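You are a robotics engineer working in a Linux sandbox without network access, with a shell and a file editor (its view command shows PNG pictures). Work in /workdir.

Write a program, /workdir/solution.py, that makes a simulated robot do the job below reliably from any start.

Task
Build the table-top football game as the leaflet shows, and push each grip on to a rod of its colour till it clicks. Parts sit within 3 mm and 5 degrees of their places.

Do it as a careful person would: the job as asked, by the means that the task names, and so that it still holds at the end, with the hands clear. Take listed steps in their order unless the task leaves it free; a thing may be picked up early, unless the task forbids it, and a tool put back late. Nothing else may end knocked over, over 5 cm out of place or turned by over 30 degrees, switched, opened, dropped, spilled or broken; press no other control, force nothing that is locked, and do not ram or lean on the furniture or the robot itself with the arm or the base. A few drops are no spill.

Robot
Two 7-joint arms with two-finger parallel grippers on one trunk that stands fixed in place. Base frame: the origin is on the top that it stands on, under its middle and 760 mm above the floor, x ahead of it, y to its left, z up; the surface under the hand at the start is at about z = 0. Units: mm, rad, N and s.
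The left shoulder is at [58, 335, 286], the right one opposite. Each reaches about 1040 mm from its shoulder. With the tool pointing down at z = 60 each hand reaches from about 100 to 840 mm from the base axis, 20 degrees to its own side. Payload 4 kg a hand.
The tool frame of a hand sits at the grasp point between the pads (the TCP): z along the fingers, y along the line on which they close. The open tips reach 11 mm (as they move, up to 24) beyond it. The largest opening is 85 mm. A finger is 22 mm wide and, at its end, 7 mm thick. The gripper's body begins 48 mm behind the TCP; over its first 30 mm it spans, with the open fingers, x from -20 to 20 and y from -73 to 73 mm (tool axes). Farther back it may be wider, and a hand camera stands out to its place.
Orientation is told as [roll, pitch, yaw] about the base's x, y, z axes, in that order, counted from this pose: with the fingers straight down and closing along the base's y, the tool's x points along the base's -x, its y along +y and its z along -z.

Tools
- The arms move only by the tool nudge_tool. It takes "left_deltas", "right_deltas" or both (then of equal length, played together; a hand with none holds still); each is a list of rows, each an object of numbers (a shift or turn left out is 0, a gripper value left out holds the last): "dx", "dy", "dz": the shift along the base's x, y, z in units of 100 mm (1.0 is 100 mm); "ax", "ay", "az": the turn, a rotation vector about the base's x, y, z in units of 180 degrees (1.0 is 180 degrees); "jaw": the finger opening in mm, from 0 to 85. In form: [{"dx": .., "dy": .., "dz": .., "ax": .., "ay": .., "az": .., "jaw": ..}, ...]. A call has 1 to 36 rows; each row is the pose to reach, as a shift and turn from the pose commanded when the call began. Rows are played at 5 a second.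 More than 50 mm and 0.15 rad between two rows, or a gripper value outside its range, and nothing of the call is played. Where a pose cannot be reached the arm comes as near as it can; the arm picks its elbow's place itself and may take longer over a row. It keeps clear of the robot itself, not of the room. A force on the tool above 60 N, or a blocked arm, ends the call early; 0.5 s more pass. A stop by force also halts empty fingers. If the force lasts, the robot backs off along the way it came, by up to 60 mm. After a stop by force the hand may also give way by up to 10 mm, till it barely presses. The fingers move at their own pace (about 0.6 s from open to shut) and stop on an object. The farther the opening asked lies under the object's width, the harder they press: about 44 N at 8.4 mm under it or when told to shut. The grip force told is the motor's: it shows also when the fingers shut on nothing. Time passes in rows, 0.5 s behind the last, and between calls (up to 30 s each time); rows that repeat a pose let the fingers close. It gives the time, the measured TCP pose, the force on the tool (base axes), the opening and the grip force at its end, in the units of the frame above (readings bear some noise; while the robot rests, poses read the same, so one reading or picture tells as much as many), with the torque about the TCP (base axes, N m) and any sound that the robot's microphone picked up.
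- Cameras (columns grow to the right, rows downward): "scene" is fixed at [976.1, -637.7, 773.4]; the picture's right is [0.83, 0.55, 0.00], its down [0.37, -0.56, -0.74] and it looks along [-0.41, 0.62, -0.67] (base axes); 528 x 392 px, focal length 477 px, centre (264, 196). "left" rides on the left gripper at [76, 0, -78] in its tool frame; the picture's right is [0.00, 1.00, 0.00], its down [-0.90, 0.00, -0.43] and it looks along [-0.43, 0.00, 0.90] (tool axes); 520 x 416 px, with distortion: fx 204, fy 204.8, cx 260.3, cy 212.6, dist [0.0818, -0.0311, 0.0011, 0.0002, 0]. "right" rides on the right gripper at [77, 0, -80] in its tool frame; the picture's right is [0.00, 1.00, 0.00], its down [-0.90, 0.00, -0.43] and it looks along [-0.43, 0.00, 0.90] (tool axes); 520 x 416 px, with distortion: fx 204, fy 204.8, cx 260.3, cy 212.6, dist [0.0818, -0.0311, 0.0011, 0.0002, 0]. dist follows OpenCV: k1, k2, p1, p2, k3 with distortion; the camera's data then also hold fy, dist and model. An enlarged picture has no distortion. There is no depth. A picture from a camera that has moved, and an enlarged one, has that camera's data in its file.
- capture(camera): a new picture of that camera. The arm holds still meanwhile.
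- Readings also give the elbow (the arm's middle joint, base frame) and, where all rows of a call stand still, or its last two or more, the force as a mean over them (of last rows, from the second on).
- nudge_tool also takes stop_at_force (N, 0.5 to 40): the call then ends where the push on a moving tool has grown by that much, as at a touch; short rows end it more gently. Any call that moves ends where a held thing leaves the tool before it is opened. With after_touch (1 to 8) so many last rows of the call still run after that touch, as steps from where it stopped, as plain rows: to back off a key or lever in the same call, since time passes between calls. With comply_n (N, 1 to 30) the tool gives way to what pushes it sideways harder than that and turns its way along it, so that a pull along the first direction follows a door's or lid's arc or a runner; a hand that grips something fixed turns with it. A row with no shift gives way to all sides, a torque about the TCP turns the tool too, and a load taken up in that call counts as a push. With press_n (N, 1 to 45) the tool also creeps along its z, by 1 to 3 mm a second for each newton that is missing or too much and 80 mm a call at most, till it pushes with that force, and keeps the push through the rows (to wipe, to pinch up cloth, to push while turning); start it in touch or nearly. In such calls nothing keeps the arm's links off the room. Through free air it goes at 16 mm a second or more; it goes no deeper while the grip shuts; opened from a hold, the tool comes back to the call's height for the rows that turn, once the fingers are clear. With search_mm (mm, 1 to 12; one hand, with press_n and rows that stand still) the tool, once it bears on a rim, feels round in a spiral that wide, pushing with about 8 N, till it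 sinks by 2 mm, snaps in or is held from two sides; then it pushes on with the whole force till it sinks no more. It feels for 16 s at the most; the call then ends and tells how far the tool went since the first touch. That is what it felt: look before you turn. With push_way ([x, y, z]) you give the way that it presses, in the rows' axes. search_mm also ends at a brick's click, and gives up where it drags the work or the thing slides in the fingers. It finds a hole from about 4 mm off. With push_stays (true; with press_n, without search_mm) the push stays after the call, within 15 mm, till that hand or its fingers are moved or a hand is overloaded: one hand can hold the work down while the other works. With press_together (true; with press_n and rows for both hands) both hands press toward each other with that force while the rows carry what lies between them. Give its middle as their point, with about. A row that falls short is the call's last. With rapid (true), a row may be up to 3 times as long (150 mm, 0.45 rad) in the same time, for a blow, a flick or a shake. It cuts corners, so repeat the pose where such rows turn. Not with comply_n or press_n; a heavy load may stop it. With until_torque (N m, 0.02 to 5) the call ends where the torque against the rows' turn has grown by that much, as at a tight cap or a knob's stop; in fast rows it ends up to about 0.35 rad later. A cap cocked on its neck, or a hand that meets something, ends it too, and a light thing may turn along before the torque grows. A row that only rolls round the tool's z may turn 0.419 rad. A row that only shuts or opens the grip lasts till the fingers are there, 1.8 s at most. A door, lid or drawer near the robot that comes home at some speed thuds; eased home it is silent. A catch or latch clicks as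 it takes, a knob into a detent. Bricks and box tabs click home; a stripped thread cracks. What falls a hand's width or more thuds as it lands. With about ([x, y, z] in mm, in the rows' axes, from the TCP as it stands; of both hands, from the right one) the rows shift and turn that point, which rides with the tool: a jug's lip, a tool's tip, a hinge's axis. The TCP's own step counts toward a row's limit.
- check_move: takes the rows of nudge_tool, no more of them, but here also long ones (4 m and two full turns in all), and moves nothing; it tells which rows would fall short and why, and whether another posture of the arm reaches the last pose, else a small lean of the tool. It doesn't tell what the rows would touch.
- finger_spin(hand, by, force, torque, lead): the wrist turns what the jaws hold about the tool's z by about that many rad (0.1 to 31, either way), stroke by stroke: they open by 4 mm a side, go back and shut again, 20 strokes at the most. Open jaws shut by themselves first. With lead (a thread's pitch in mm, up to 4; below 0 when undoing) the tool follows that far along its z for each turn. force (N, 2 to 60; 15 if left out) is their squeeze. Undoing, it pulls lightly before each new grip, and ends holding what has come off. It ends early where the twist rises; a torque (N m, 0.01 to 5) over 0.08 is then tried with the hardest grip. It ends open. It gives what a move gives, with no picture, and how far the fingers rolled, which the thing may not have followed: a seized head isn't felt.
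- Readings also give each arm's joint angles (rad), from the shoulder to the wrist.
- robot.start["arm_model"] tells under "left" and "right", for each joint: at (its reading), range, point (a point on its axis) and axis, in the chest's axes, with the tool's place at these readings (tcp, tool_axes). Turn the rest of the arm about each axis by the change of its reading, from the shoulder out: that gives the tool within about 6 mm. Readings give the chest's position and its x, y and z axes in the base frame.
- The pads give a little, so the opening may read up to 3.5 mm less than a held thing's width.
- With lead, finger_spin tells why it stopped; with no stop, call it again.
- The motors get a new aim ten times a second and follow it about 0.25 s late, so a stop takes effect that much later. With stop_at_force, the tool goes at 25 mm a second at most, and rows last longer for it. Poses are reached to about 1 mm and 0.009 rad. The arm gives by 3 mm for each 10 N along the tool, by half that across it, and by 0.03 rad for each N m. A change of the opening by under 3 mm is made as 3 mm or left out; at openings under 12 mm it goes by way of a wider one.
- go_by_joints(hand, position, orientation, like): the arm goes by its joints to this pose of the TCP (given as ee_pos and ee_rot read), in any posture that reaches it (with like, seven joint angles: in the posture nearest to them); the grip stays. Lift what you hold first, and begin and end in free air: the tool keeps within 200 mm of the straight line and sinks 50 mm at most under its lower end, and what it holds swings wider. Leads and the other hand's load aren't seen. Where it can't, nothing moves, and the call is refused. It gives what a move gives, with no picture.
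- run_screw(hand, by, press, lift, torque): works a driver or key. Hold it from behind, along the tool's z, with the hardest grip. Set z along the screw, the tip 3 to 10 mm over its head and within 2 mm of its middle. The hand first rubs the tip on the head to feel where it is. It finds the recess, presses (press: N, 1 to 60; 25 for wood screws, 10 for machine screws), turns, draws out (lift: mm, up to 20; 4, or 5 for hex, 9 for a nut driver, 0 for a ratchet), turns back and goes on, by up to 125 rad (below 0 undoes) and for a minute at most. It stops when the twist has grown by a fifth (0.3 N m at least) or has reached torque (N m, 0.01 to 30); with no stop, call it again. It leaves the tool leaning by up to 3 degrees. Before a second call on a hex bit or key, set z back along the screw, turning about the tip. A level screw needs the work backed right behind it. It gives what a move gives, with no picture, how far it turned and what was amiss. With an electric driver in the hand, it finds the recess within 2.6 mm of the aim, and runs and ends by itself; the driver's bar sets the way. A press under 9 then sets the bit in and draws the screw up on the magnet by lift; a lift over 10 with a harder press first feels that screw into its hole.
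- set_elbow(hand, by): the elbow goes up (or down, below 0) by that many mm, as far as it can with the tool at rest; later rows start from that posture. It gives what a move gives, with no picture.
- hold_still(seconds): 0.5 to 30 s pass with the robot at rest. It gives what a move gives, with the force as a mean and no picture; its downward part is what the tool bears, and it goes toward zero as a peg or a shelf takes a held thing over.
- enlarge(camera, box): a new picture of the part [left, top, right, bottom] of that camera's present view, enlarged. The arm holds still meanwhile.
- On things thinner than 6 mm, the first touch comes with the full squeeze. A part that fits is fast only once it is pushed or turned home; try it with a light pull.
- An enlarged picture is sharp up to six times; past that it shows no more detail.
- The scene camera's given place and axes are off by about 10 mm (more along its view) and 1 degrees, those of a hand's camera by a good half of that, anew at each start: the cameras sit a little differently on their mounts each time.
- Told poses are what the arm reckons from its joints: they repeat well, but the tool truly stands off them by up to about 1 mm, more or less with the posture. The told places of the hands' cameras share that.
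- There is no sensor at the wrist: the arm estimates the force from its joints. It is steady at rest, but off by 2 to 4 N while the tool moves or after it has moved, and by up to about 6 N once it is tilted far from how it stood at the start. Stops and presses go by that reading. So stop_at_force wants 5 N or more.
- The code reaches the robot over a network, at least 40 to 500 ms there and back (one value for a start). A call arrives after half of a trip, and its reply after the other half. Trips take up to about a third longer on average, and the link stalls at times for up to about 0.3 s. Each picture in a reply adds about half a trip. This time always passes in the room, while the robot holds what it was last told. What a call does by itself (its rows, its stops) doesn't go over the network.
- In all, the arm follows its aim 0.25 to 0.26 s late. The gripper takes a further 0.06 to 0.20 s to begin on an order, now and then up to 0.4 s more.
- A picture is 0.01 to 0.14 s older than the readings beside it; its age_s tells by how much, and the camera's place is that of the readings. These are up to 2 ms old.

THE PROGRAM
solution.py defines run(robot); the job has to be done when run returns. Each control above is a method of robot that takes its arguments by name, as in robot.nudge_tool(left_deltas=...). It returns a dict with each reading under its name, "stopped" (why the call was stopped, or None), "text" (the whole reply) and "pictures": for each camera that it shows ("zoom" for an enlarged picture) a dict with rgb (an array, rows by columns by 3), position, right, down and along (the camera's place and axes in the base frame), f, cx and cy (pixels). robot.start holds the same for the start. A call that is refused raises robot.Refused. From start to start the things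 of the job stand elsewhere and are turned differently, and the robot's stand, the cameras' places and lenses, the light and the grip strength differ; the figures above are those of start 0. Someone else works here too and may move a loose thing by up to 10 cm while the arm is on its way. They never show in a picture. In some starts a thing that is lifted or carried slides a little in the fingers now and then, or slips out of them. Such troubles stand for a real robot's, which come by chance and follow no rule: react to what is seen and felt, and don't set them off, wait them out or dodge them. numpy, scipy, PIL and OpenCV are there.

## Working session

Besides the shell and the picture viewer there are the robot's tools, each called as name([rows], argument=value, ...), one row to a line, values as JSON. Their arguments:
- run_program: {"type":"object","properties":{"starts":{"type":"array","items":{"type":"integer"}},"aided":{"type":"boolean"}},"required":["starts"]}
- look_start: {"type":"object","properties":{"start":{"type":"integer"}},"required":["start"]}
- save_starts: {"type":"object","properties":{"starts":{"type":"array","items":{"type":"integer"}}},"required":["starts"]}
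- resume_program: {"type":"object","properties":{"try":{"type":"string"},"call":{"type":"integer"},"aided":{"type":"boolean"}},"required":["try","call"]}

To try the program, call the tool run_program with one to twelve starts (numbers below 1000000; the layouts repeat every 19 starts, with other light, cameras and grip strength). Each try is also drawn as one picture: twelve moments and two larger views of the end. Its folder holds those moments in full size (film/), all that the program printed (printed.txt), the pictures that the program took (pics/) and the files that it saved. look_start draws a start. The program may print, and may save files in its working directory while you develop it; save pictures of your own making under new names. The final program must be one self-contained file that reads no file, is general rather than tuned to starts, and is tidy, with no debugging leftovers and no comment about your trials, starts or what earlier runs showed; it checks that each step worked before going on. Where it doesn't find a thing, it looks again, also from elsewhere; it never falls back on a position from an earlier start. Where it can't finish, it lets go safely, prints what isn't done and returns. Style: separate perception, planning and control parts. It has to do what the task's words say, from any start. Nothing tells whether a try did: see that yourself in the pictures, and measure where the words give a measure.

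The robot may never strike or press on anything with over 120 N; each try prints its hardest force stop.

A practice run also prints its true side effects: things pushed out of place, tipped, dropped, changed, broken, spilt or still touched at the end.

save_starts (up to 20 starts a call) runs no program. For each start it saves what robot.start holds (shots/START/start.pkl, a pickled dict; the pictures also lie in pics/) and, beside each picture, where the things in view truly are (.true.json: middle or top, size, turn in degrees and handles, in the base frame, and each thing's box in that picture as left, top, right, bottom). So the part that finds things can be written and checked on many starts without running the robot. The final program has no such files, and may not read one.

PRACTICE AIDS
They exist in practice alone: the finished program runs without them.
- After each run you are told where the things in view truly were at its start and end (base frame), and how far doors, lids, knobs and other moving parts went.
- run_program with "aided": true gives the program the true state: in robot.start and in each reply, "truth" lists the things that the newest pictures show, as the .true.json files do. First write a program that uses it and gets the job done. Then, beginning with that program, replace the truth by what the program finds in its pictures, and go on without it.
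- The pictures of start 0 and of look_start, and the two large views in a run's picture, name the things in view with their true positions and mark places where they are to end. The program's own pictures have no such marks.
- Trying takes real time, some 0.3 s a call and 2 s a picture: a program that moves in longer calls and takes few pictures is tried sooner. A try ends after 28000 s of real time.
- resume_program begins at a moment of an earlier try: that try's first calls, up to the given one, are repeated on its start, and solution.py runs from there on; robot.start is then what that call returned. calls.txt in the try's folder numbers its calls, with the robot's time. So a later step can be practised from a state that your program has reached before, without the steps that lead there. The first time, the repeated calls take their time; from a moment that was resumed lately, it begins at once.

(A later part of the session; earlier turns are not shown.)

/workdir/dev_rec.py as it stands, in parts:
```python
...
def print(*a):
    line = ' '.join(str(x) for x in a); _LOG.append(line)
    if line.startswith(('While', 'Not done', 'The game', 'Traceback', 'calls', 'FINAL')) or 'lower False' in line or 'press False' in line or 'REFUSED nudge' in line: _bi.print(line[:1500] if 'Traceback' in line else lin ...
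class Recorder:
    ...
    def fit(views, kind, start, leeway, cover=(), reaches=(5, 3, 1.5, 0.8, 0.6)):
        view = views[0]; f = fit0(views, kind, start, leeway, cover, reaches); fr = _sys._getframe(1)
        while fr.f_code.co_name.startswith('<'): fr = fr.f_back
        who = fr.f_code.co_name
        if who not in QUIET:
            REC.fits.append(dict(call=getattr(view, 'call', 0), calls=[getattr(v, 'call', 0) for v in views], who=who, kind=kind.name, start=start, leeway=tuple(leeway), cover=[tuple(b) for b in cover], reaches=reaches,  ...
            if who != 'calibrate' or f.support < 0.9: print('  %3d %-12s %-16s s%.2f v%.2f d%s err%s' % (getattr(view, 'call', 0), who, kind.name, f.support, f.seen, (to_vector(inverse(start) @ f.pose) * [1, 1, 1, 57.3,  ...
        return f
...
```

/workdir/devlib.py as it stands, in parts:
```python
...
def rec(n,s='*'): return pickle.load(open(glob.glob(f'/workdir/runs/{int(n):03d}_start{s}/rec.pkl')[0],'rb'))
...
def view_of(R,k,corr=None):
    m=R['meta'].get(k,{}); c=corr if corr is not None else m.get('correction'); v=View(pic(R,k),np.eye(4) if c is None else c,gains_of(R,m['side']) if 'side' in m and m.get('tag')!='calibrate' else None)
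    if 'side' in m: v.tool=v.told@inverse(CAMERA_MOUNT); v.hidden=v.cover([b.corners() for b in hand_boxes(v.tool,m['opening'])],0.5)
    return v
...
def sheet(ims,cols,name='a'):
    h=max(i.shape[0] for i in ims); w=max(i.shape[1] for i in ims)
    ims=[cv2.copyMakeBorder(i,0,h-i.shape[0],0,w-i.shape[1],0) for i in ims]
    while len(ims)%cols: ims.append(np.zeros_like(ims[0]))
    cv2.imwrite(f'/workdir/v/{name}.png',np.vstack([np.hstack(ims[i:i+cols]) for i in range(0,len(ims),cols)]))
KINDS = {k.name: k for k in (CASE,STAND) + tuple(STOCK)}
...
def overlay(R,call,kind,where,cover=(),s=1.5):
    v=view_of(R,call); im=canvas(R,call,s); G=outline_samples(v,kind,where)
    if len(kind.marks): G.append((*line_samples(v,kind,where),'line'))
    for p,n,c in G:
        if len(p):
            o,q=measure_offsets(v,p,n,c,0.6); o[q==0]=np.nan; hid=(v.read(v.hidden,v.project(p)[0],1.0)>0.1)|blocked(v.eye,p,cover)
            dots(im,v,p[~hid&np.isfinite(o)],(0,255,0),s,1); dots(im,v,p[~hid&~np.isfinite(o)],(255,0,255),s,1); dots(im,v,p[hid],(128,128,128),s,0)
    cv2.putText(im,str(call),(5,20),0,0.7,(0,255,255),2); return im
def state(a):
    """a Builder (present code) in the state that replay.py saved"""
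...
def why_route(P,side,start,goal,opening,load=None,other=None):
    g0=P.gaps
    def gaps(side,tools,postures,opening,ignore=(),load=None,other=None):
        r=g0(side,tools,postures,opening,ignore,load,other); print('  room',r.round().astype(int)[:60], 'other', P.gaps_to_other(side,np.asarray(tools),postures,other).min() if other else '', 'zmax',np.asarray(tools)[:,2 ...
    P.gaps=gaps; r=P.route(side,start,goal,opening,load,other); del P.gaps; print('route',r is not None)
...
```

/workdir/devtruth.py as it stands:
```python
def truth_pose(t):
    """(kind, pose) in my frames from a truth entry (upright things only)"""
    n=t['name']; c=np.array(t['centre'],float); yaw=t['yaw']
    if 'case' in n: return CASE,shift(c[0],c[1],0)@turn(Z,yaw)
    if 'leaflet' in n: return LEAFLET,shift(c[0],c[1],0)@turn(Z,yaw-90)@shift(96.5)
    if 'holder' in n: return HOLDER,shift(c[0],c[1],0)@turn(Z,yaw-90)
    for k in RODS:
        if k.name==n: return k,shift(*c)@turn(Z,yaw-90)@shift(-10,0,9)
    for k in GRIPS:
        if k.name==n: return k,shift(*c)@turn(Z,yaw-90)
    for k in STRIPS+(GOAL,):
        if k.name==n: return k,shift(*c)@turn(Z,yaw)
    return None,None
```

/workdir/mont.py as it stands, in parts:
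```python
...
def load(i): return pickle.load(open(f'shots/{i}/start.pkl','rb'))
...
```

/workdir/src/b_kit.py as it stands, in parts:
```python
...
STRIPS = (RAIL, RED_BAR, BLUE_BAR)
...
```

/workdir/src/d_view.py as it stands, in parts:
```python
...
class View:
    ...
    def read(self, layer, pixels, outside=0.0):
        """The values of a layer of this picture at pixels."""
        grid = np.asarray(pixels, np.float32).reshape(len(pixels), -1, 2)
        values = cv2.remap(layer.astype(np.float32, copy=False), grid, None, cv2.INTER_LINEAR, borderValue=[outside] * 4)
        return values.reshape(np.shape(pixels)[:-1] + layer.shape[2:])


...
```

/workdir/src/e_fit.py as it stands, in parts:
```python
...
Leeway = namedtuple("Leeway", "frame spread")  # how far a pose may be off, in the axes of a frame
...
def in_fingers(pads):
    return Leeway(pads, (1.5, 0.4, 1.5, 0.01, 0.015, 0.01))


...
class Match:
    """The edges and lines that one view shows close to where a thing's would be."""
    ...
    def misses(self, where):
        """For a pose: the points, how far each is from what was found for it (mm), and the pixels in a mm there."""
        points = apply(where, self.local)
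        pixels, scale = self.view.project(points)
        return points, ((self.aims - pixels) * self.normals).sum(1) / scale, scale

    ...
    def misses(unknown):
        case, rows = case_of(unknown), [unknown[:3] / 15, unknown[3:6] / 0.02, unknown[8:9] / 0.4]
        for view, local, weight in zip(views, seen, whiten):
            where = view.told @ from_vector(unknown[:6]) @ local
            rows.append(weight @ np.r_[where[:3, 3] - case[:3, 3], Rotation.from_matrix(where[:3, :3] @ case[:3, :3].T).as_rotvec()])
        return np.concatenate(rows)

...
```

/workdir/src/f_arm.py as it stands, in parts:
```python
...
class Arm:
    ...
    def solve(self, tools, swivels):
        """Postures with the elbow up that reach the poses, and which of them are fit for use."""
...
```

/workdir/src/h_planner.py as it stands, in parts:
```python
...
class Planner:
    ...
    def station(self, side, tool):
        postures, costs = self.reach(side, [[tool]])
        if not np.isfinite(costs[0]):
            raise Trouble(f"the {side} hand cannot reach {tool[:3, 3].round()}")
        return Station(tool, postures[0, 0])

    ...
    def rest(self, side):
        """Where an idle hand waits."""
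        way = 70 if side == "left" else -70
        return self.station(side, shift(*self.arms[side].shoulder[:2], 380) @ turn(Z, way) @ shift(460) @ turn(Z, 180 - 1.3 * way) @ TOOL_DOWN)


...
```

View /workdir/runs/025_start23/film.png

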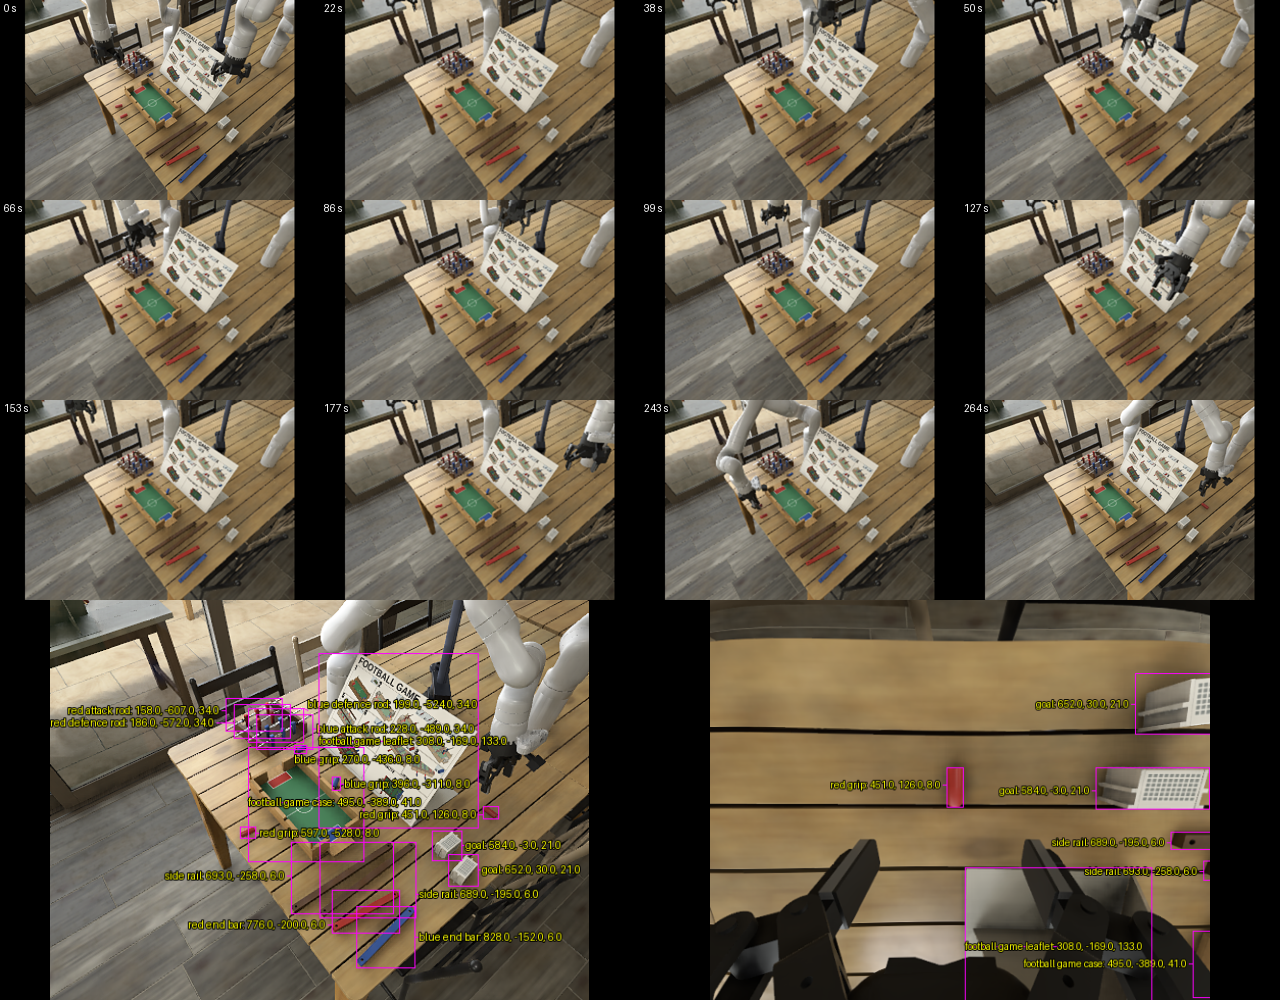

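```bash
cd /workdir; export OMP_NUM_THREADS=1; cat > /tmp/r1.py <<'E'
exec(open('devlib.py').read())
B=state('25:23:82'); P=B.planner; H=B.crew.hands['right']
st=H.station(); print(st.tool, st.posture, P.arms['right'].low, P.arms['right'].high)
goal=P.rest('right'); print(goal.posture)
print('first',P.arms['right'].solve(st.tool[None],st.posture[2]))
why_route(P,'right',st,goal,85,None,B.crew.hands['left'].station())
R=rec(25,23)
for k in range(72,83): n,kw,r=R['log'][k-1]; print(k,n,np.round(r.get('right_ee_pos',0)),np.round(r.get('right_joint angles',0),2),np.round(r.get('right_elbow',0)))
E
python3 /tmp/r1.py; sed -n 85,125p runs/025_start34/log.txt | cut -c1-200;  sed -n 215,228p runs/025_start34/log.txt | cut -c1-200
```

```text
saved at 82
[[  0.69   0.71   0.15 432.15]
 [  0.69  -0.71   0.15 107.08]
 [  0.21   0.    -0.98 118.99]
 [  0.     0.     0.     1.  ]] [ 0.73  0.69 -0.23  1.55  0.26  0.72 -0.29] [-2.85 -2.   -2.85  0.45 -2.8   0.25 -2.85] [2.85 2.   2.85 2.43 2.8  1.92 2.85]
[-1.41  0.38 -0.3   1.16  0.11  1.61  1.51]
first (array([[ 0.73,  0.69, -0.23,  1.56,  0.26,  0.72, -0.29]]), array([ True]))
  room [  15    5 -144 -326 -452 -525 -567 -572 -552 -496 -412 -308 -192  -67  -32  -29  -24  -32  -29  -21  -13  -13  -13   -8    0    8   16   24   32   40   48   56   60   60   60   60   60   60   60   60   60   60   60
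   60   60   60   60   60   60   60   60   60   60   60   60   60   60   60   60   60] other 318.6514588268632 zmax 380.0
  room [  15    6 -133 -312 -442 -516 -562 -574 -560 -513 -438 -342 -233 -114  -29  -32  -25  -28  -33  -26  -18  -13  -13  -12   -4    4   12   20   28   36   44   52   60   60   60   60   60   60   60   60   60   60   60
   60   60   60   60   60   60   60   60   60   60   60   60   60   60   60   60   60] other 318.6514588268632 zmax 380.0
  room [  15   16    5 -111 -265 -356 -395 -405 -395 -358 -295 -212 -113  -27  -30  -31  -23  -30  -31  -23  -15  -13  -13   -9   -1    7   15   23   31   39   47   55   60   60   60   60   60   60   60   60   60   60   60
   60   60   60   60   60   60   60   60   60   60   60   60   60   60   60   60   60] other 316.0152845432225 zmax 380.0
  room [  15    6 -133 -312 -442 -516 -562 -574 -560 -513 -438 -342 -233 -114  -29  -32  -25  -28  -33  -26  -18  -13  -13  -12   -4    4   12   20   28   36   44   52   60   60   60   60   60   60   60   60   60   60   60
   60   60   60   60   60   60   60   60   60   60   60   60   60   60   60   60   60] other 318.6514588268632 zmax 380.0
  room [ 15  16  18  19  17   9  -1 -10 -18 -31 -28 -25 -33 -29 -22 -24 -24 -20 -14 -15 -14 -13 -13 -13 -11  -3   4  12  20  27  35  43  50  58  60  60  60  60  60  60  60  60  60  60  60  60  60  60  60  60  60  60  60  60
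  60  60  60  60  60  60] other 308.9322758796058 zmax 380.0
  room [  15    6 -133 -312 -442 -516 -562 -574 -560 -513 -438 -342 -233 -114  -29  -32  -25  -28  -33  -26  -18  -13  -13  -12   -4    4   12   20   28   36   44   52   60   60   60   60   60   60   60   60   60   60   60
   60   60   60   60   60   60   60   60   60   60   60   60   60   60   60   60   60] other 318.6514588268632 zmax 380.0
  room [ 15  16  18  19  17  17  21  26  34  21   9   0  -4  -8  -6   2   9  12  12   5  -3 -10 -13 -13 -13  -9  -2   5  13  19  25  32  39  46  53  60  60  60  60  60  60  60  60  60  60  60  60  60  60  60  60  60  60  60
  60  60  60  60  60  60] other 305.7849012462548 zmax 380.0
  room [  15    6 -129 -298 -408 -454 -464 -442 -395 -319 -222 -110  -29  -29  -32  -24  -29  -32  -23  -15  -13  -13   -9   -2    6   13   21   29   36   44   51   59   60   60   60   60   60   60   60   60   60   60   60
   60   60   60   60   60   60   60   60   60   60   60   60   60   60   60   60   60] other 318.6514588268632 zmax 380.0
  room [15 16 18 18 17 18 23 29 38 60 60 60 60 60 60 19 14 15 22 29 28 22 17 13 11 10 11 12 16 21 27 32 38 44 53 60 60 60 60 60 60 60 60 60 60 60 60 60 60 60 60 60 60 60 60 60 60 60 60 60] other 305.83766707339646 zmax 380.0
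  room [  15    6  -81 -211 -276 -265 -211 -135  -36  -31  -34  -27  -22  -20  -15   -8  -13  -13  -13  -13   -9    0    8   17   24   31   36   42   48   58   60   60   60   60   60   60   60   60   60   60   60   60   60
   60   60   60   60   60   60   60   60   60   60   60   60   60   60   60   60   60] other 318.6514588268632 zmax 380.0
  room [15 16 18 18 17 18 24 31 40 60 60 60 60 60 60 60 60 60 60 60 60 60 60 60 60 60 60 60 60 60 60 60 60 60 60 60 60 60 60 60 60 60 60 60 60 60 60 60 60 60 60 60 60 60 60 60 60 60 60 60] other 305.80151436265913 zmax 380.0
  room [  15    7  -36 -128 -148  -94  -27  -34  -25  -27  -23  -14   -4    4    4   -2   -8  -13  -11   -4    7   17   28   60   60   60   60   60   60   60   60   60   60   60   60   60   60   60   60   60   60   60   60
   60   60   60   60   60   60   60   60   60   60   60   60   60   60   60   60   60] other 318.6514588268632 zmax 380.0
  room [15 16 18 18 17 18 22 29 38 60 60 60 60 60 60 60 60 60 60 60 60 60 60 60 60 60 60 60 60 60 60 60 60 60 60 60 60 60 60 60 60 60 60 60 60 60 60 60 60 60 60 60 60 60 60 60 60 60 60 60] other 305.84196434471824 zmax 400.0
  room [ 15   8   1 -48 -39 -19 -21 -31 -24 -16  -9  -1   9  18  12   6   2   4  10  19  60  60  60  60  60  60  60  60  60  60  60  60  60  60  60  60  60  60  60  60  60  60  60  60  60  60  60  60  60  60  60  60  60  60
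  60  60  60  60  60  60] other 318.6514588268632 zmax 400.0
  room [15 16 18 18 17 18 23 30 39 60 60 60 60 60 60 60 60 60 60 60 60 60 60 60 60 60 60 60 60 60 60 60 60 60 60 60 60 60 60 60 60 60 60 60 60 60 60 60 60 60 60 60 60 60 60 60 60 60 60 60] other 305.814854140105 zmax 460.0
  room [ 15   9   3  -1  -9 -14 -15 -24 -24 -13  -9   0   9  19  20  16  15  19  25  60  60  60  60  60  60  60  60  60  60  60  60  60  60  60  60  60  60  60  60  60  60  60  60  60  60  60  60  60  60  60  60  60  60  60
  60  60  60  60  60  60] other 318.3729459926448 zmax 460.0
route False
72 nudge_tool [ 537. -576.   28.] [-0.7   0.99 -0.31  1.28  0.16  1.08  2.43] [ 324. -560.  519.]
73 nudge_tool [ 538. -577.   28.] [-0.7   0.99 -0.31  1.28  0.16  1.08  2.43] [ 324. -560.  519.]
74 nudge_tool [ 538. -577.   72.] [-0.71  0.92 -0.32  1.25  0.14  1.16  2.42] [ 311. -552.  541.]
75 nudge_tool [450.  99. 340.] [ 0.68  0.53 -0.31  1.08  0.19  1.36 -0.13] [ 229. -201.  649.]
76 nudge_tool [447. 122.  73.] [ 0.74  0.8  -0.22  1.51  0.28  0.66 -0.3 ] [ 285. -131.  581.]
77 enlarge 0 0 0
78 nudge_tool [447. 122.  36.] [ 0.76  0.86 -0.19  1.53  0.3   0.58 -0.32] [ 294. -116.  562.]
79 nudge_tool [447. 122.  28.] [ 0.76  0.87 -0.19  1.53  0.3   0.56 -0.32] [ 296. -113.  558.]
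80 nudge_tool [447. 122.  26.] [ 0.76  0.87 -0.18  1.53  0.3   0.55 -0.32] [ 297. -112.  557.]
81 nudge_tool [433. 108. 119.] [ 0.73  0.69 -0.23  1.55  0.26  0.72 -0.29] [ 263. -156.  611.]
82 nudge_tool [433. 108. 118.] [ 0.73  0.69 -0.23  1.55  0.26  0.72 -0.29] [ 263. -156.  610.]
  lower True [ 0.42  0.2  -1.12] [ 0.5 -0.7 -0.4]
  187 sits         side rail        s0.82 v0.86 d[ 0.1 -0.2  0.3  0.   0.  -0. ] err(0.9 -1.7 0.7|-0.0)
== fitting the blue end bar call 187 t 433
  190 best_from    blue end bar     s0.64 v1.00 d[ 0.1  0.6  0.5 -0.  -0.   0.1] err(-0.7 -0.3 0.4|-0.0)
  190 best_from    blue end bar     s0.64 v1.00 d[ 0.2  0.6  0.5 -0.  -0.   0.1] err(-0.7 -0.3 0.4|-0.0)
  took left cost 4.8 lean 45 open +14 width 16.0 to [650. -25.   6.]
  196 check_load   blue end bar     s0.86 v0.57 d[-4.3  0.2 -6.4  0.  -0.5 -0.2] err(-5.3 0.2 -5.3|0.0)
  lower True [ 0.2  -0.42 -2.66] [-1.8  1.6  1.7]
  203 best_from    blue end bar     s0.70 v1.00 d[ 4.6 -0.   0.2 -0.   0.   0.2] err(-1.1 -0.0 0.2|0.2)
  203 best_from    blue end bar     s0.48 v1.00 d[-0.2 -0.   0.6 -0.  -0.   0.2] err(-5.8 -0.0 0.6|0.2)
  took left cost 1.9 lean 24 open +14 width 16.0 to [ 595. -287.   72.]
  208 check_case   case             s0.98 v0.75 d[ 0.5 -2.2 -0.5  0.  -0.3 -0.2] err(0.1 -0.3 -0.1|-0.1)
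  210 check_load   blue end bar     s0.75 v0.53 d[ 1.1  0.6  0.4  0.1 -0.  -0.2] err(0.8 0.3 0.5|-0.4 tilt 1)
  213 check_load   blue end bar     s0.77 v0.53 d[ 0.3  0.   0.3 -0.   0.1 -0. ] err(0.6 0.7 1.1|-0.4 tilt 1)
While fitting the blue end bar: the left hand did not get to [ 594. -285.  125.]: out of reach.
  216 check_load   blue end bar     s0.82 v0.57 d[-2.5 -0.6 -5.7 -0.1 -0.2  0. ] err(-2.0 0.1 -5.2|-0.2)
  lower True [ 0.26 -0.9  -1.82] [ 0.7 -0.8  1.4]
  225 refind_case  case             s0.99 v0.88 d[-0.6 -0.1 -0.1 -0.   0.2  0.1] err(-0.0 1.9 -0.1|0.1)
  stock leaflet(4.6 0.7 0.0|1.0) redendb(-0.2 -0.4 -0.1|0.3) blueend(-0.1 -0.3 -0.0|0.0) redgrip(-2.5 -0.6 -0.0|-179.6) redgrip(-2.5 1.2 -0.0|-171.9) bluegri(1.8 0.1 -0.0|1.4) bluegri(-0.3 -1.2 0.1|0.
  stock rodhold(-1.9 0.6 -0.5|-0.1)
== fitting the blue end bar call 262 t 592
  264 best_from    blue end bar     s0.68 v1.00 d[-0.8  0.7  0.4 -0.   0.  -0.1] err(-0.9 0.3 0.3|-0.1)
  264 best_from    blue end bar     s0.52 v1.00 d[-0.2  0.7  0.1 -0.  -0.  -0.1] err(-0.3 0.3 0.1|-0.1)
  took left cost 1.9 lean 24 open +14 width 16.0 to [ 595. -286.   72.]
  269 check_case   case             s0.98 v0.76 d[ 0.2 -2.   0.1  0.1 -0.2 -0.2] err(0.2 -0.1 0.1|-0.1)
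  271 check_load   blue end bar     s0.74 v0.53 d[ 1.3  0.7  0.5  0.1  0.1 -0. ] err(0.5 0.2 0.3|0.1)
  274 check_load   blue end bar     s0.79 v0.52 d[ 0.4 -0.   0.2 -0.   0.2 -0. ] err(0.8 0.4 1.1|-0.0)
While fitting the blue end bar: the left hand did not get to [ 595. -285.  125.]: out of reach.
  277 check_load   blue end bar     s0.83 v0.57 d[-2.3 -0.5 -5.1 -0.1 -0.2  0. ] err(-1.4 -0.4 -4.3|0.0 tilt 1)
  lower True [ 0.78 -0.55 -1.62] [-1.   2.  -0.2]
  286 refind_case  case             s0.99 v0.88 d[-0.7 -0.3 -0.   0.   0.2  0.1] err(-0.2 1.7 -0.0|0.1)
  stock leaflet(2.6 2.1 -1.1|-0.3) redendb(3.0 1.0 -0.1|0.2) blueend(0.3 0.1 -0.1|0.3) redgrip(-3.5 0.1 0.0|179.0) redgrip(-1.8 -0.7 0.0|-179.4) bluegri(0.8 -0.3 0.0|0.2) bluegri(0.7 0.3 -0.1|-0.0)
  stock 
== fitting the blue end bar call 320 t 710
  323 best_from    blue end bar     s0.86 v1.00 d[ 1.4 -0.4  0.1 -0.  -0.   0.2] err(1.7 -0.4 0.0|0.5)
  323 best_from    blue end bar     s0.86 v1.00 d[ 1.4 -0.4  0.  -0.  -0.   0.2] err(1.7 -0.4 -0.0|0.5)
  took right cost 0.1 lean 0 open +14 width 16.0 to [ 595. -287.   72.]
  328 check_case   case             s0.98 v0.67 d[ 0.5 -0.1  0.5  0.1  0.1 -0. ] err(0.4 1.6 0.5|0.0)
  330 check_load   blue end bar     s0.81 v0.81 d[ 0.  -0.1 -0.2  0.  -0.3 -0. ] err(1.5 -0.4 0.5|0.0)
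  333 check_load   blue end bar     s0.86 v0.81 d[-0.  -0.1 -0.   0.   0.1  0. ] err(2.1 -0.4 -0.2|0.1)
  lower True [ 0.45 -0.39  0.54] [0.4 0.3 3.5]
  press True 2 1 0 -0 -1 -0 1 3 7 10 15 0
  475 check_rod    blue defence rod s0.76 v0.34 d[-3.7  0.3 -0.  -0.6  0.  -0.3] err(0.6 0.1 -0.3|0.4)
== pushing a grip on to the blue attack rod call 481 t 1031
  484 best_from    blue grip        s0.90 v1.00 d[-0.9 -0.1  0.1 -0.  -0.  -0.8] err(-0.2 0.2 0.1|-0.8)
  484 best_from    blue grip        s0.83 v1.00 d[-0.8 -0.1  0.  -0.  -0.  -0.8] err(-0.1 0.2 -0.0|-0.8)
  484 best_from    blue grip        s0.73 v1.00 d[ 1.3  0.1 -0.4  0.   0.  -0.6] err(-0.6 0.2 -0.4|179.4)
  484 best_from    blue grip        s0.74 v1.00 d[ 1.3  0.1 -0.3  0.   0.  -0.6] err(-0.6 0.2 -0.4|179.3)
  took left cost 1.7 lean 12 open +14 width 15.6 to [ 385. -320.   49.]
While pushing a grip on to the blue attack rod: the left hand has no clear way to [ 396. -320.  158.].
  488 check_load   blue grip        s0.77 v0.49 d[ 0.5  0.4 -1.4  0.   0.9 -0.2] err(0.6 0.4 -0.0|-0.1)
  lower True [ 0.21 -0.13 -0.19] [ 0.7 -0.1  2.8]
  497 refind_case  case             s0.98 v0.86 d[-0.3 -0.5 -0.3  0.   0.2  0.8] err(0.3 1.5 -0.3|-0.2)
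  stock leaflet(2.8 2.4 -0.3|0.5) bluegri(1.9 0.2 -0.0|0.1)
  stock 
```

```bash
cd /workdir; export OMP_NUM_THREADS=1; cat > /tmp/r2.py <<'E'
exec(open('devlib.py').read())
R=rec(25,34)
for k in range(208,218):
    n,kw,r=R['log'][k-1]; rows=kw.get('left_deltas',[]); print(k,n,len(rows),np.round(r.get('left_ee_pos',0),1),np.round(r.get('left_joint angles',0),2),np.round(r.get('left_ft_force',0),1),r['stopped'], rows and {a:round(b,3) for a,b in rows[-1].items()})
print(R['log'][213][2]['text'][:1500])
ims=[]
for f in R['fits']:
    if f['who']=='check_load' and f['call'] in (196,210,213,216):
        T=[t for t in R['log'][f['call']-1][2]['truth'] if t['name']==f['kind']]; print(f['call'],f['pose'][:3,3],T[0]['centre'],T[0]['tilt'])
        ims.append(overlay(R,f['call'],KINDS[f['kind']],f['pose'],s=1.4))
sheet(ims,2)
E
python3 /tmp/r2.py
```

```text
208 enlarge 0 0 0 0 None []
209 nudge_tool 5 [ 593.  -286.   141.3] [ 0.83  1.12 -0.14  0.6   0.18  1.01 -0.14] [-2.   0.8 -0.6] None {'dx': 0.867, 'dy': 0.265, 'dz': -0.001, 'ax': 0.001, 'ay': -0.001, 'az': -0.001}
210 enlarge 0 0 0 0 None []
211 nudge_tool 4 [ 594.5 -285.9  120. ] [ 0.83  1.14 -0.14  0.62  0.18  0.96 -0.14] [0.1 3.  2.9] None {'dx': 0.012, 'dy': -0.003, 'dz': -0.214, 'ax': 0.0, 'ay': -0.0, 'az': 0.001}
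212 nudge_tool 4 [ 594.1 -286.1  112.1] [ 0.83  1.15 -0.13  0.64  0.19  0.94 -0.15] [-3.9  4.2  9. ] None {'dx': 0.0, 'dy': 0.0, 'dz': -0.15, 'ax': -0.0, 'ay': -0.0, 'az': -0.0}
213 enlarge 0 0 0 0 None []
214 nudge_tool 4 [ 594.  -285.5  117.7] [ 0.83  1.14 -0.13  0.63  0.18  0.96 -0.14] [-0.8  0.5 -0.6] None {'dx': 0.0, 'dy': 0.0, 'dz': 0.125, 'ax': 0.0, 'ay': 0.0, 'az': 0.0}
215 nudge_tool 11 [645.  -20.3  75.2] [ 0.35  0.88 -0.25  1.4   0.16  0.48  0.17] [-0.5  1.3  1.6] None {'dx': 0.508, 'dy': 2.656, 'dz': -0.424, 'ax': 0.001, 'ay': 0.0, 'az': 0.004}
216 enlarge 0 0 0 0 None []
217 nudge_tool 5 [642.8 -19.6  44.3] [ 0.36  0.93 -0.23  1.42  0.17  0.41  0.17] [-0.1  0.7  1.9] None {'dx': -0.022, 'dy': 0.015, 'dz': -0.313, 'ax': -0.001, 'ay': -0.0, 'az': -0.0}
time: 497.2
left_ee_pos: [594.0, -285.5, 117.7]
left_ee_rot: [0.0, 0.419, 2.351]
left_ft_force: [-0.8, 0.5, -0.6]
left_torque: [-0.01, -0.24, -0.07]
left_width: 16.0
left_gripper_force: 31.9
left_joint angles: [0.831, 1.141, -0.134, 0.634, 0.185, 0.956, -0.145]
left_elbow: [321.9, 51.8, 462.1]
right_ee_pos: [212.9, -766.1, 379.8]
right_ee_rot: [0.004, 0.003, -2.779]
right_ft_force: [-0.1, 0.2, 1.0]
right_torque: [0.07, -0.09, 0.01]
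right_width: 85.3
right_gripper_force: 0.1
right_joint angles: [-1.398, 0.372, -0.257, 1.176, 0.089, 1.6, 1.524]
right_elbow: [80.8, -480.0, 678.0]
left joints allow a turn about the tool's z of: [3.316, -3.142]
chest position: [-0.0, -0.0, 285.8]
chest axes: [[1.0, 0.0, 0.0], [0.0, 1.0, 0.0], [0.0, 0.0, 1.0]]
196 [652.62 -27.91  44.67] [649.0, -24.0, 50.0] 0
210 [ 595.22 -287.71  116.54] [596.0, -288.0, 116.0] 1
213 [ 596.1  -288.07   88.08] [597.0, -288.0, 87.0] 1
216 [649.34 -23.43  45.76] [648.0, -22.0, 51.0] 0
```

View /workdir/v/a.png

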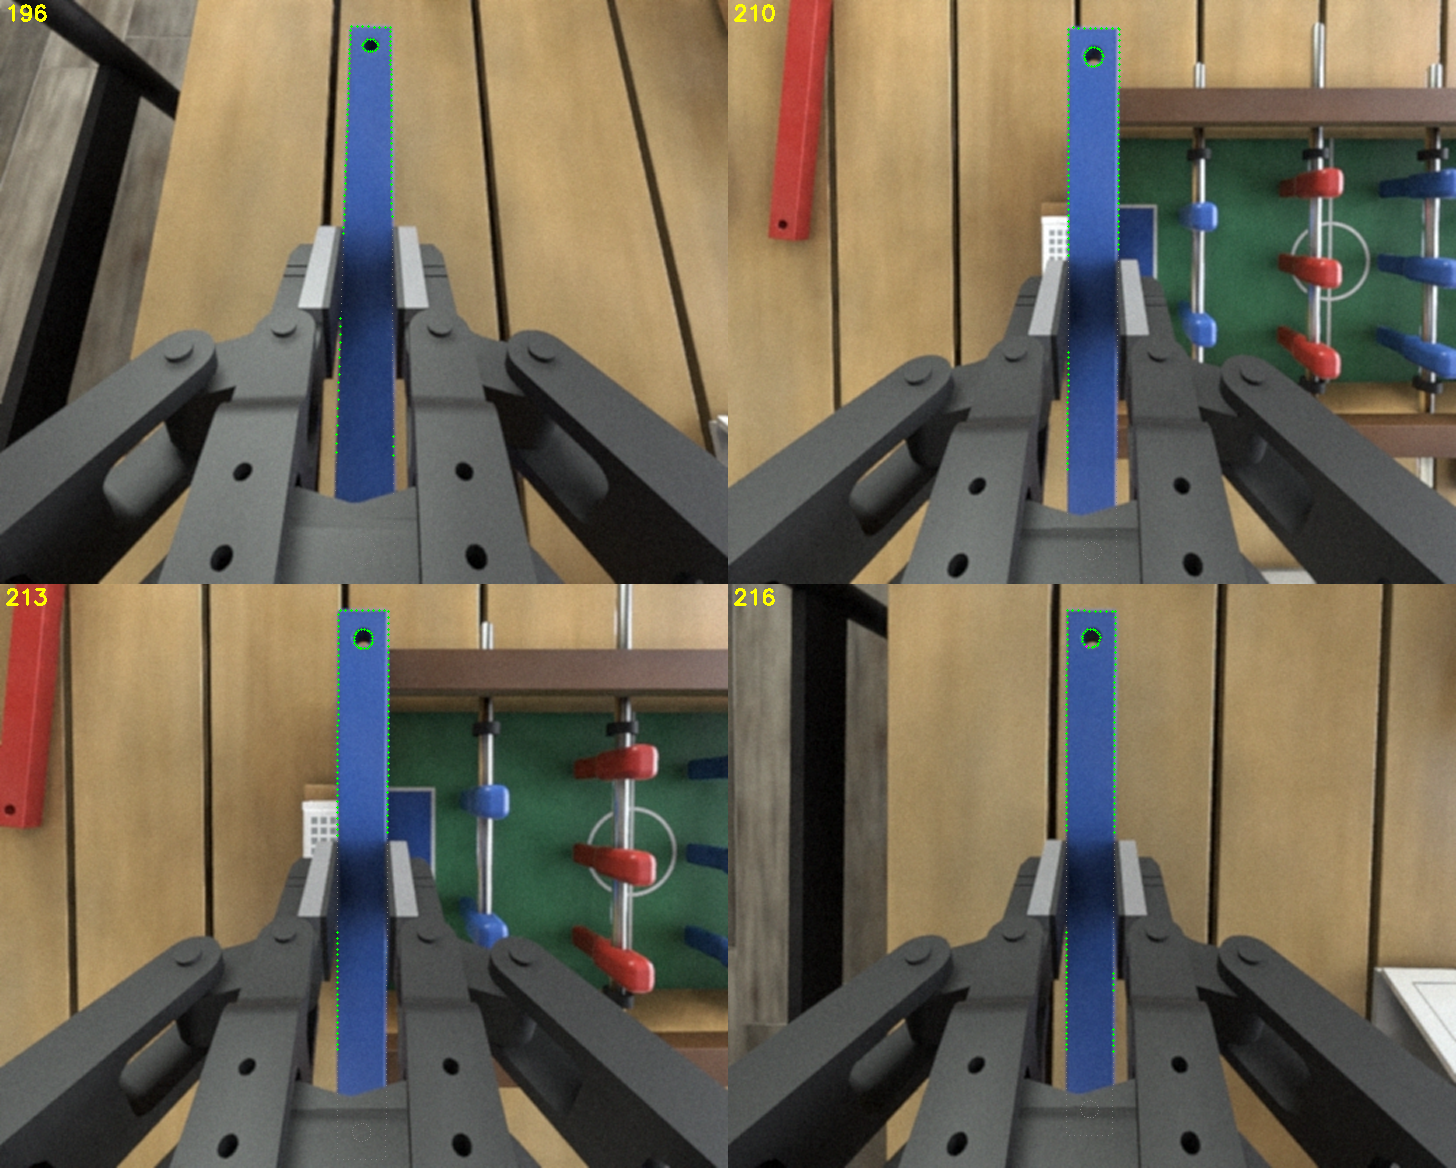

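```bash
cd /workdir; export OMP_NUM_THREADS=1; cat > /tmp/r3.py <<'E'
exec(open('devlib.py').read())
import re
N=0
for d in sorted(glob.glob('runs/02[0-5]_start*')):
    R=pickle.load(open(d+'/rec.pkl','rb'))
    for f in R['fits']:
        if f['who']!='check_load' or 'pads' not in f: continue
        N+=1; kind=KINDS[f['kind']]; T=R['log'][f['call']-1][2].get('truth',[])
        c=[truth_pose(t)[1] for t in T if truth_pose(t)[0] is kind]
        if not c: continue
        t=min(c,key=lambda t:np.linalg.norm(t[:3,3]-f['pose'][:3,3]))
        e=(f['pose']-t)[:3,3]; e0=(f['start']-t)[:3,3]
        if np.linalg.norm(e)>2.2 or np.linalg.norm(e0)>2.5:
            v=view_of(R,f['call']); g=fit([v],kind,f['start'],in_fingers(f['pads']),(),(0.8,0.6,0.5))
            print(d[5:],f['call'],kind.name,'s%.2f'%f['support'],'start-true',e0.round(1),'found-true',e.round(1),'| unslid s%.2f'%g.support,(g.pose-t)[:3,3].round(1))
    txt=set()
    for n,kw,r in R['log']:
        if isinstance(r,dict) and n=='nudge_tool':
            for l in r['text'].split('\n'):
                if 'short' in l or 'reach' in l: txt.add(l[:160])
    for l in list(txt)[:3]: print('   TEXT',d,l)
print(N)
E
python3 /tmp/r3.py
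```

```text
   TEXT runs/020_start1 right hand out of reach, approached as far as the arm can: row 19 (row 19: joint 1 at its end (1 is at the shoulder); short by 3.0 mm and 0.0 rad)
   TEXT runs/020_start8 left hand out of reach, approached as far as the arm can: row 1 (row 1: the arm would meet the other arm; short by 6.0 mm and 0.0 rad)
   TEXT runs/020_start8 left hand out of reach, approached as far as the arm can: row 6 (row 6: the arm would meet the other arm; short by 11.0 mm and 0.0 rad)Traceback (most recent call last):
  File "/tmp/r3.py", line 5, in <module>
    R=pickle.load(open(d+'/rec.pkl','rb'))
                  ~~~~^^^^^^^^^^^^^^^^^^^
FileNotFoundError: [Errno 2] No such file or directory: 'runs/022_start0/rec.pkl'
```

```bash
cd /workdir; export OMP_NUM_THREADS=1; sed -i "s/runs\/02\[0-5\]_start/runs\/02[3-5]_start/" /tmp/r3.py; python3 /tmp/r3.py
```

```text
023_start10 211 side rail s0.81 start-true [ 0.3 -0.2 -0.2] found-true [-1.2 -0.3 -2.2] | unslid s0.81 [-1.2 -0.3 -2.2]
023_start10 280 red end bar s0.74 start-true [-1.2  0.6  0.1] found-true [-0.8  0.8 -1.9] | unslid s0.71 [-1.2  0.7  0.2]
023_start10 340 red grip s0.89 start-true [-2.9 -0.8 -0.2] found-true [-2.4 -0.8  0.2] | unslid s0.89 [-2.4 -0.8  0.2]
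023_start14 84 goal s0.79 start-true [ 1.1 -2.1  0.5] found-true [ 0.8 -2.2  1. ] | unslid s0.79 [ 0.8 -2.3  1. ]
023_start14 129 red attack rod s0.75 start-true [ 1.8 -2.1 -1.1] found-true [ 1.7 -2.5 -1.1] | unslid s0.75 [ 1.7 -2.5 -1.1]
023_start14 143 blue attack rod s0.75 start-true [ 1.8 -1.5 -0.3] found-true [ 1.5 -1.7 -0.5] | unslid s0.75 [ 1.5 -1.7 -0.5]
023_start14 158 blue defence rod s0.79 start-true [ 1.1 -1.3 -0.2] found-true [ 1.3 -1.8 -0.3] | unslid s0.77 [ 1.3 -1.8  0.1]
023_start14 195 side rail s0.76 start-true [ 1.4 -0.1 -1.5] found-true [ 1.4 -0.8 -2.5] | unslid s0.66 [ 1.4 -0.2 -1.8]
023_start14 226 red end bar s0.92 start-true [ 0.4 -0.6 -0.3] found-true [-1.3 -0.1 -1.9] | unslid s0.91 [-0.7 -0.2 -1.6]
023_start14 229 red end bar s0.90 start-true [-1.5 -0.7 -1.7] found-true [-2.1 -0.8 -1.2] | unslid s0.82 [-1.8 -0.7 -1.5]
023_start14 328 blue grip s0.90 start-true [ 2.3 -2.  -0.5] found-true [ 2.1 -2.3  0.6] | unslid s0.90 [ 2.1 -2.3  0.6]
023_start14 335 blue grip s0.93 start-true [ 2.3 -1.8  0.4] found-true [ 2.3 -1.8  0.3] | unslid s0.93 [ 2.3 -1.8  0.3]
023_start9 88 goal s0.69 start-true [ 1.  -2.3 -0.8] found-true [ 0.9 -1.1 -0.7] | unslid s0.70 [ 0.9 -1.2 -0.8]
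023_start9 102 red defence rod s0.83 start-true [ 1.2 -1.8 -0.5] found-true [ 1.  -1.8 -1.1] | unslid s0.81 [ 1.1 -1.8 -1.1]
023_start9 116 red attack rod s0.85 start-true [ 1.2 -1.5 -0.7] found-true [ 1.  -1.5 -1.5] | unslid s0.82 [ 0.9 -1.5 -1.5]
023_start9 145 blue defence rod s0.75 start-true [ 1.5 -1.4  0.3] found-true [ 1.9 -1.6 -0.7] | unslid s0.75 [ 1.9 -1.6 -0.7]
023_start9 240 side rail s0.67 start-true [-1.   0.7  3.9] found-true [-0.6 -0.4 -1.6] | unslid s0.61 [-1.   0.1  4.2]
023_start9 243 side rail s0.77 start-true [ 0.1 -0.9 -2.3] found-true [ 0.5 -1.4 -4.2] | unslid s0.75 [ 0.3 -1.4 -2.5]
023_start9 333 red grip s0.97 start-true [ 0.9 -2.3 -0.4] found-true [-0.3 -2.4 -0.4] | unslid s0.97 [-0.5 -2.4 -0.2]
023_start9 381 blue grip s0.90 start-true [ 2.6 -1.9 -0.5] found-true [ 2.2 -1.8  0. ] | unslid s0.90 [ 2.2 -1.8  0. ]
023_start9 388 blue grip s0.89 start-true [ 2.2 -1.8 -0.3] found-true [ 2.1 -1.8 -0.3] | unslid s0.87 [ 2.1 -1.8 -0.3]
023_start9 431 blue grip s0.87 start-true [ 1.7 -1.7  0.5] found-true [ 1.7 -1.6  0.6] | unslid s0.87 [ 1.7 -1.6  0.6]
024_start17 250 red defence rod s0.70 start-true [ 1.7 -1.8  0.3] found-true [ 0.5 -2.1 -2.1] | unslid s0.66 [ 1.  -2.1  0.3]
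024_start17 340 blue defence rod s0.62 start-true [ 1.4 -1.6  0.9] found-true [ 1.6 -2.   0.5] | unslid s0.60 [ 1.6 -2.   0.8]
024_start17 363 side rail s0.73 start-true [-1.1 -1.5 -0.5] found-true [-0.8 -1.8 -4.8] | unslid s0.53 [-1.  -1.7 -1.3]
024_start17 366 side rail s0.65 start-true [-0.8 -1.8 -5.2] found-true [-0.9 -1.5 -3.9] | unslid s0.65 [-0.9 -1.5 -3.9]
024_start17 575 side rail s0.58 start-true [-2.3 -0.5 -0.1] found-true [-2.2 -0.1 -0.3] | unslid s0.58 [-2.2 -0.1 -0.3]
024_start17 979 side rail s0.51 start-true [ 1.9 -0.2  1.2] found-true [ 1.8 -3.9 -2.2] | unslid s0.43 [ 1.9 -0.2  1.4]
024_start17 1004 side rail s0.51 start-true [-0.2 -1.5  0.2] found-true [-0.3 -3.7 -1.7] | unslid s0.51 [-0.3 -3.7 -1.7]
024_start17 1030 side rail s0.53 start-true [ 0.7 -1.2 -0.1] found-true [ 0.6 -3.5 -2.2] | unslid s0.53 [ 0.6 -3.5 -2.2]
024_start17 1056 side rail s0.51 start-true [ 0.7 -1.5  0.2] found-true [ 0.7 -5.1 -3.2] | unslid s0.45 [ 0.7 -3.  -1.2]
024_start17 1081 side rail s0.52 start-true [-0.1 -1.1  0.3] found-true [-0.1 -5.1 -3.3] | unslid s0.46 [-0.1 -1.1  0.6]
024_start17 1106 side rail s0.52 start-true [ 0.8 -1.6 -1. ] found-true [ 0.6 -4.5 -3.7] | unslid s0.50 [ 0.7 -3.4 -2.6]
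025_start21 165 side rail s0.80 start-true [ 0.4  0.6 -1. ] found-true [ 0.2  1.  -2.3] | unslid s0.78 [ 0.2  1.  -1.8]
025_start21 168 side rail s0.82 start-true [-0.2  1.7 -2.2] found-true [-0.2  1.7 -1.7] | unslid s0.81 [-0.2  1.7 -1.8]
025_start21 185 side rail s0.79 start-true [ 0.1  2.  -1.3] found-true [ 0.   2.  -2.4] | unslid s0.79 [ 0.2  2.  -0.6]
025_start22 116 red attack rod s0.69 start-true [ 0.8 -1.8 -0.5] found-true [ 0.9 -2.3 -1.2] | unslid s0.68 [ 0.9 -2.3 -1.2]
025_start22 130 blue attack rod s0.68 start-true [ 0.7 -1.7  0.1] found-true [ 0.7 -2.1 -0.6] | unslid s0.62 [ 0.6 -2.  -0.6]
025_start22 169 side rail s0.67 start-true [ 1.4 -1.5  0.3] found-true [ 1.5 -1.6  0.6] | unslid s0.67 [ 1.5 -1.6  0.6]
025_start24 185 side rail s0.69 start-true [-0.2  0.5 -1.8] found-true [ 0.   0.4 -3.2] | unslid s0.67 [-0.1  0.6 -1.7]
025_start26 166 side rail s0.58 start-true [-1.  -0.4  0.6] found-true [-0.4  0.4 -2.5] | unslid s0.36 [-0.7 -0.5  0.4]
025_start26 169 side rail s0.58 start-true [-0.5  0.7 -2.3] found-true [-0.5  1.  -3.2] | unslid s0.56 [-0.5  1.  -2.9]
025_start26 217 red end bar s0.74 start-true [-1.2  0.   0.2] found-true [-0.5 -0.1 -2.2] | unslid s0.74 [-0.5 -0.1 -2.2]
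025_start26 220 red end bar s0.73 start-true [-0.1  0.4 -2.6] found-true [ 0.4  0.4 -3.8] | unslid s0.71 [ 0.3  0.4 -3.5]
025_start32 189 side rail s0.71 start-true [0.6 1.  2.5] found-true [ 1.7  0.4 -1.4] | unslid s0.49 [0.8 1.  0.7]
025_start32 192 side rail s0.79 start-true [ 2.3  0.6 -0.9] found-true [ 2.2  0.6 -1.3] | unslid s0.79 [ 2.2  0.6 -1.3]
025_start32 206 side rail s0.68 start-true [1.1 0.6 0.1] found-true [ 1.8  0.1 -4.6] | unslid s0.55 [ 1.1  0.4 -0.3]
025_start32 209 side rail s0.68 start-true [ 2.1  0.7 -5.2] found-true [ 2.2  0.9 -5.1] | unslid s0.68 [ 2.2  0.9 -5. ]
025_start32 300 red grip s0.85 start-true [ 2.3  0.4 -0.5] found-true [2.2 0.3 0.3] | unslid s0.85 [2.2 0.3 0.3]
025_start32 342 blue grip s0.93 start-true [-1.8 -2.3  0.3] found-true [ 0.4 -0.6 -0.7] | unslid s0.31 [-2.5 -2.6  1.3]
025_start32 410 blue grip s0.92 start-true [2.4 1.  0.4] found-true [ 1.1 -0.7 -0.3] | unslid s0.42 [2.6 0.8 0.5]
025_start32 426 blue grip s0.90 start-true [-3.4 -5.5 -0.4] found-true [ 0.1 -1.5  0.2] | unslid s0.42 [-3.6 -5.9 -0.3]
025_start34 52 side rail s0.80 start-true [-1.   0.6 -0.1] found-true [-1.4  0.5 -1.9] | unslid s0.75 [-1.3  0.5 -1.5]
025_start34 179 side rail s0.83 start-true [-2.1  1.4 -0.9] found-true [-1.9  1.9 -2.6] | unslid s0.80 [-1.9  1.8 -1.7]
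025_start34 182 side rail s0.85 start-true [-2.2  1.7 -1.7] found-true [-2.3  1.7 -1.5] | unslid s0.85 [-2.3  1.7 -1.5]
025_start34 196 blue end bar s0.86 start-true [ 0.7 -0.7  1. ] found-true [ 3.6 -3.9 -5.3] | unslid s0.74 [ 0.8 -1.5 -1.2]
025_start34 216 blue end bar s0.82 start-true [-0.9 -0.1  0.5] found-true [ 1.3 -1.4 -5.2] | unslid s0.62 [-0.6 -0.2 -0.1]
025_start34 277 blue end bar s0.83 start-true [-0.7  0.5  0.8] found-true [ 1.3 -0.7 -4.3] | unslid s0.62 [-0.4  0.3  0.2]
025_start34 375 red grip s0.91 start-true [-1.2  1.8  0.2] found-true [-1.2  1.8  0.3] | unslid s0.90 [-1.2  1.9  0.3]
025_start34 418 red grip s0.91 start-true [-1.3  2.1  0.3] found-true [-1.2  2.1  0.2] | unslid s0.91 [-1.2  2.2  0.3]
264
```

```bash
cd /workdir; export OMP_NUM_THREADS=1; cat > /tmp/r4.py <<'E'
exec(open('devlib.py').read())
for d in sorted(glob.glob('runs/02[35]_start*')):
    R=pickle.load(open(d+'/rec.pkl','rb')); last=-9; out=[]
    for f in R['fits']:
        if f['who']!='check_load' or 'pads' not in f or KINDS[f['kind']] not in STRIPS: continue
        first=f['call']-last>8; last=f['call']
        if not first: continue
        kind=KINDS[f['kind']]; v=view_of(R,f['call'])
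        g=fit([v],kind,f['start'],Leeway(f['pads'],(1.5,0.4,0.1,0.01,0.005,0.01)),(),(1.2,0.8,0.6))
        m=Match(v,kind,g.pose,(),1.0); _,miss,scale=m.misses(g.pose); ok=m.likeness>0.5
        long=ok&(np.abs(m.local[:,0])<kind.size[0]/2-15)
        l,r=long&(m.local[:,1]>0),long&(m.local[:,1]<0)
        hole=ok&(m.local[:,2]>5.9)&(np.abs(m.local[:,1])<3.1)&(np.abs(m.local[:,0])<kind.size[0]/2-3)
        if l.any() and r.any(): out.append('%s %.2fmm %.1fpx/mm h%.2f'%(kind.name[:4],(np.median(miss[l])+np.median(miss[r]))/2,np.median(scale),np.mean(miss[hole]) if hole.any() else np.nan))
    print(d[5:],' | '.join(out))
E
python3 /tmp/r4.py
```

```text
023_start10 side -0.16mm 2.2px/mm hnan | side -0.15mm 2.5px/mm h-0.57 | side 0.10mm 2.5px/mm h-0.02 | blue -0.24mm 2.8px/mm h-0.27 | red  -0.29mm 2.8px/mm h-0.28
023_start14 side -0.04mm 2.5px/mm h0.28 | side -0.12mm 2.5px/mm h0.29 | blue 0.06mm 2.8px/mm h-0.09 | red  -0.18mm 2.8px/mm h-0.27
023_start17 
023_start9 side -0.02mm 2.6px/mm h-0.29 | side 0.08mm 2.5px/mm h-0.12 | blue -0.26mm 3.0px/mm h-0.18 | red  -0.18mm 2.8px/mm h-0.16
025_start21 side -0.00mm 2.5px/mm h-0.83 | side 0.05mm 2.5px/mm h-0.90 | blue 0.07mm 2.8px/mm h-0.22 | red  -0.33mm 2.8px/mm h-0.28
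025_start22 side -0.05mm 2.6px/mm h0.59 | side 0.09mm 2.5px/mm hnan | blue -0.25mm 2.8px/mm h-0.33 | red  -0.25mm 2.8px/mm h-0.31
025_start23 
025_start24 side 0.14mm 2.7px/mm h0.33 | side -0.07mm 2.7px/mm h-0.30 | blue 0.10mm 2.9px/mm h-0.17 | red  -0.11mm 2.6px/mm h0.44
025_start26 side -0.15mm 2.5px/mm h0.20 | side 0.07mm 2.5px/mm h-0.62 | blue -0.16mm 2.7px/mm h-0.20 | red  -0.32mm 2.5px/mm h-0.18
025_start32 side -0.44mm 2.5px/mm h-0.14 | side -0.23mm 2.5px/mm h-0.16 | red  -0.01mm 3.3px/mm h-0.15
025_start34 side -0.13mm 2.5px/mm h-0.05 | side -0.05mm 2.6px/mm h-0.17 | side -0.14mm 2.5px/mm h0.05 | blue -0.24mm 2.0px/mm h-0.82 | blue 0.10mm 2.2px/mm h-0.29 | blue 0.14mm 2.2px/mm h-0.44 | blue 0.02mm 2.8px/mm h-0.31 | red  -0.06mm 3.4px/mm h0.01
```

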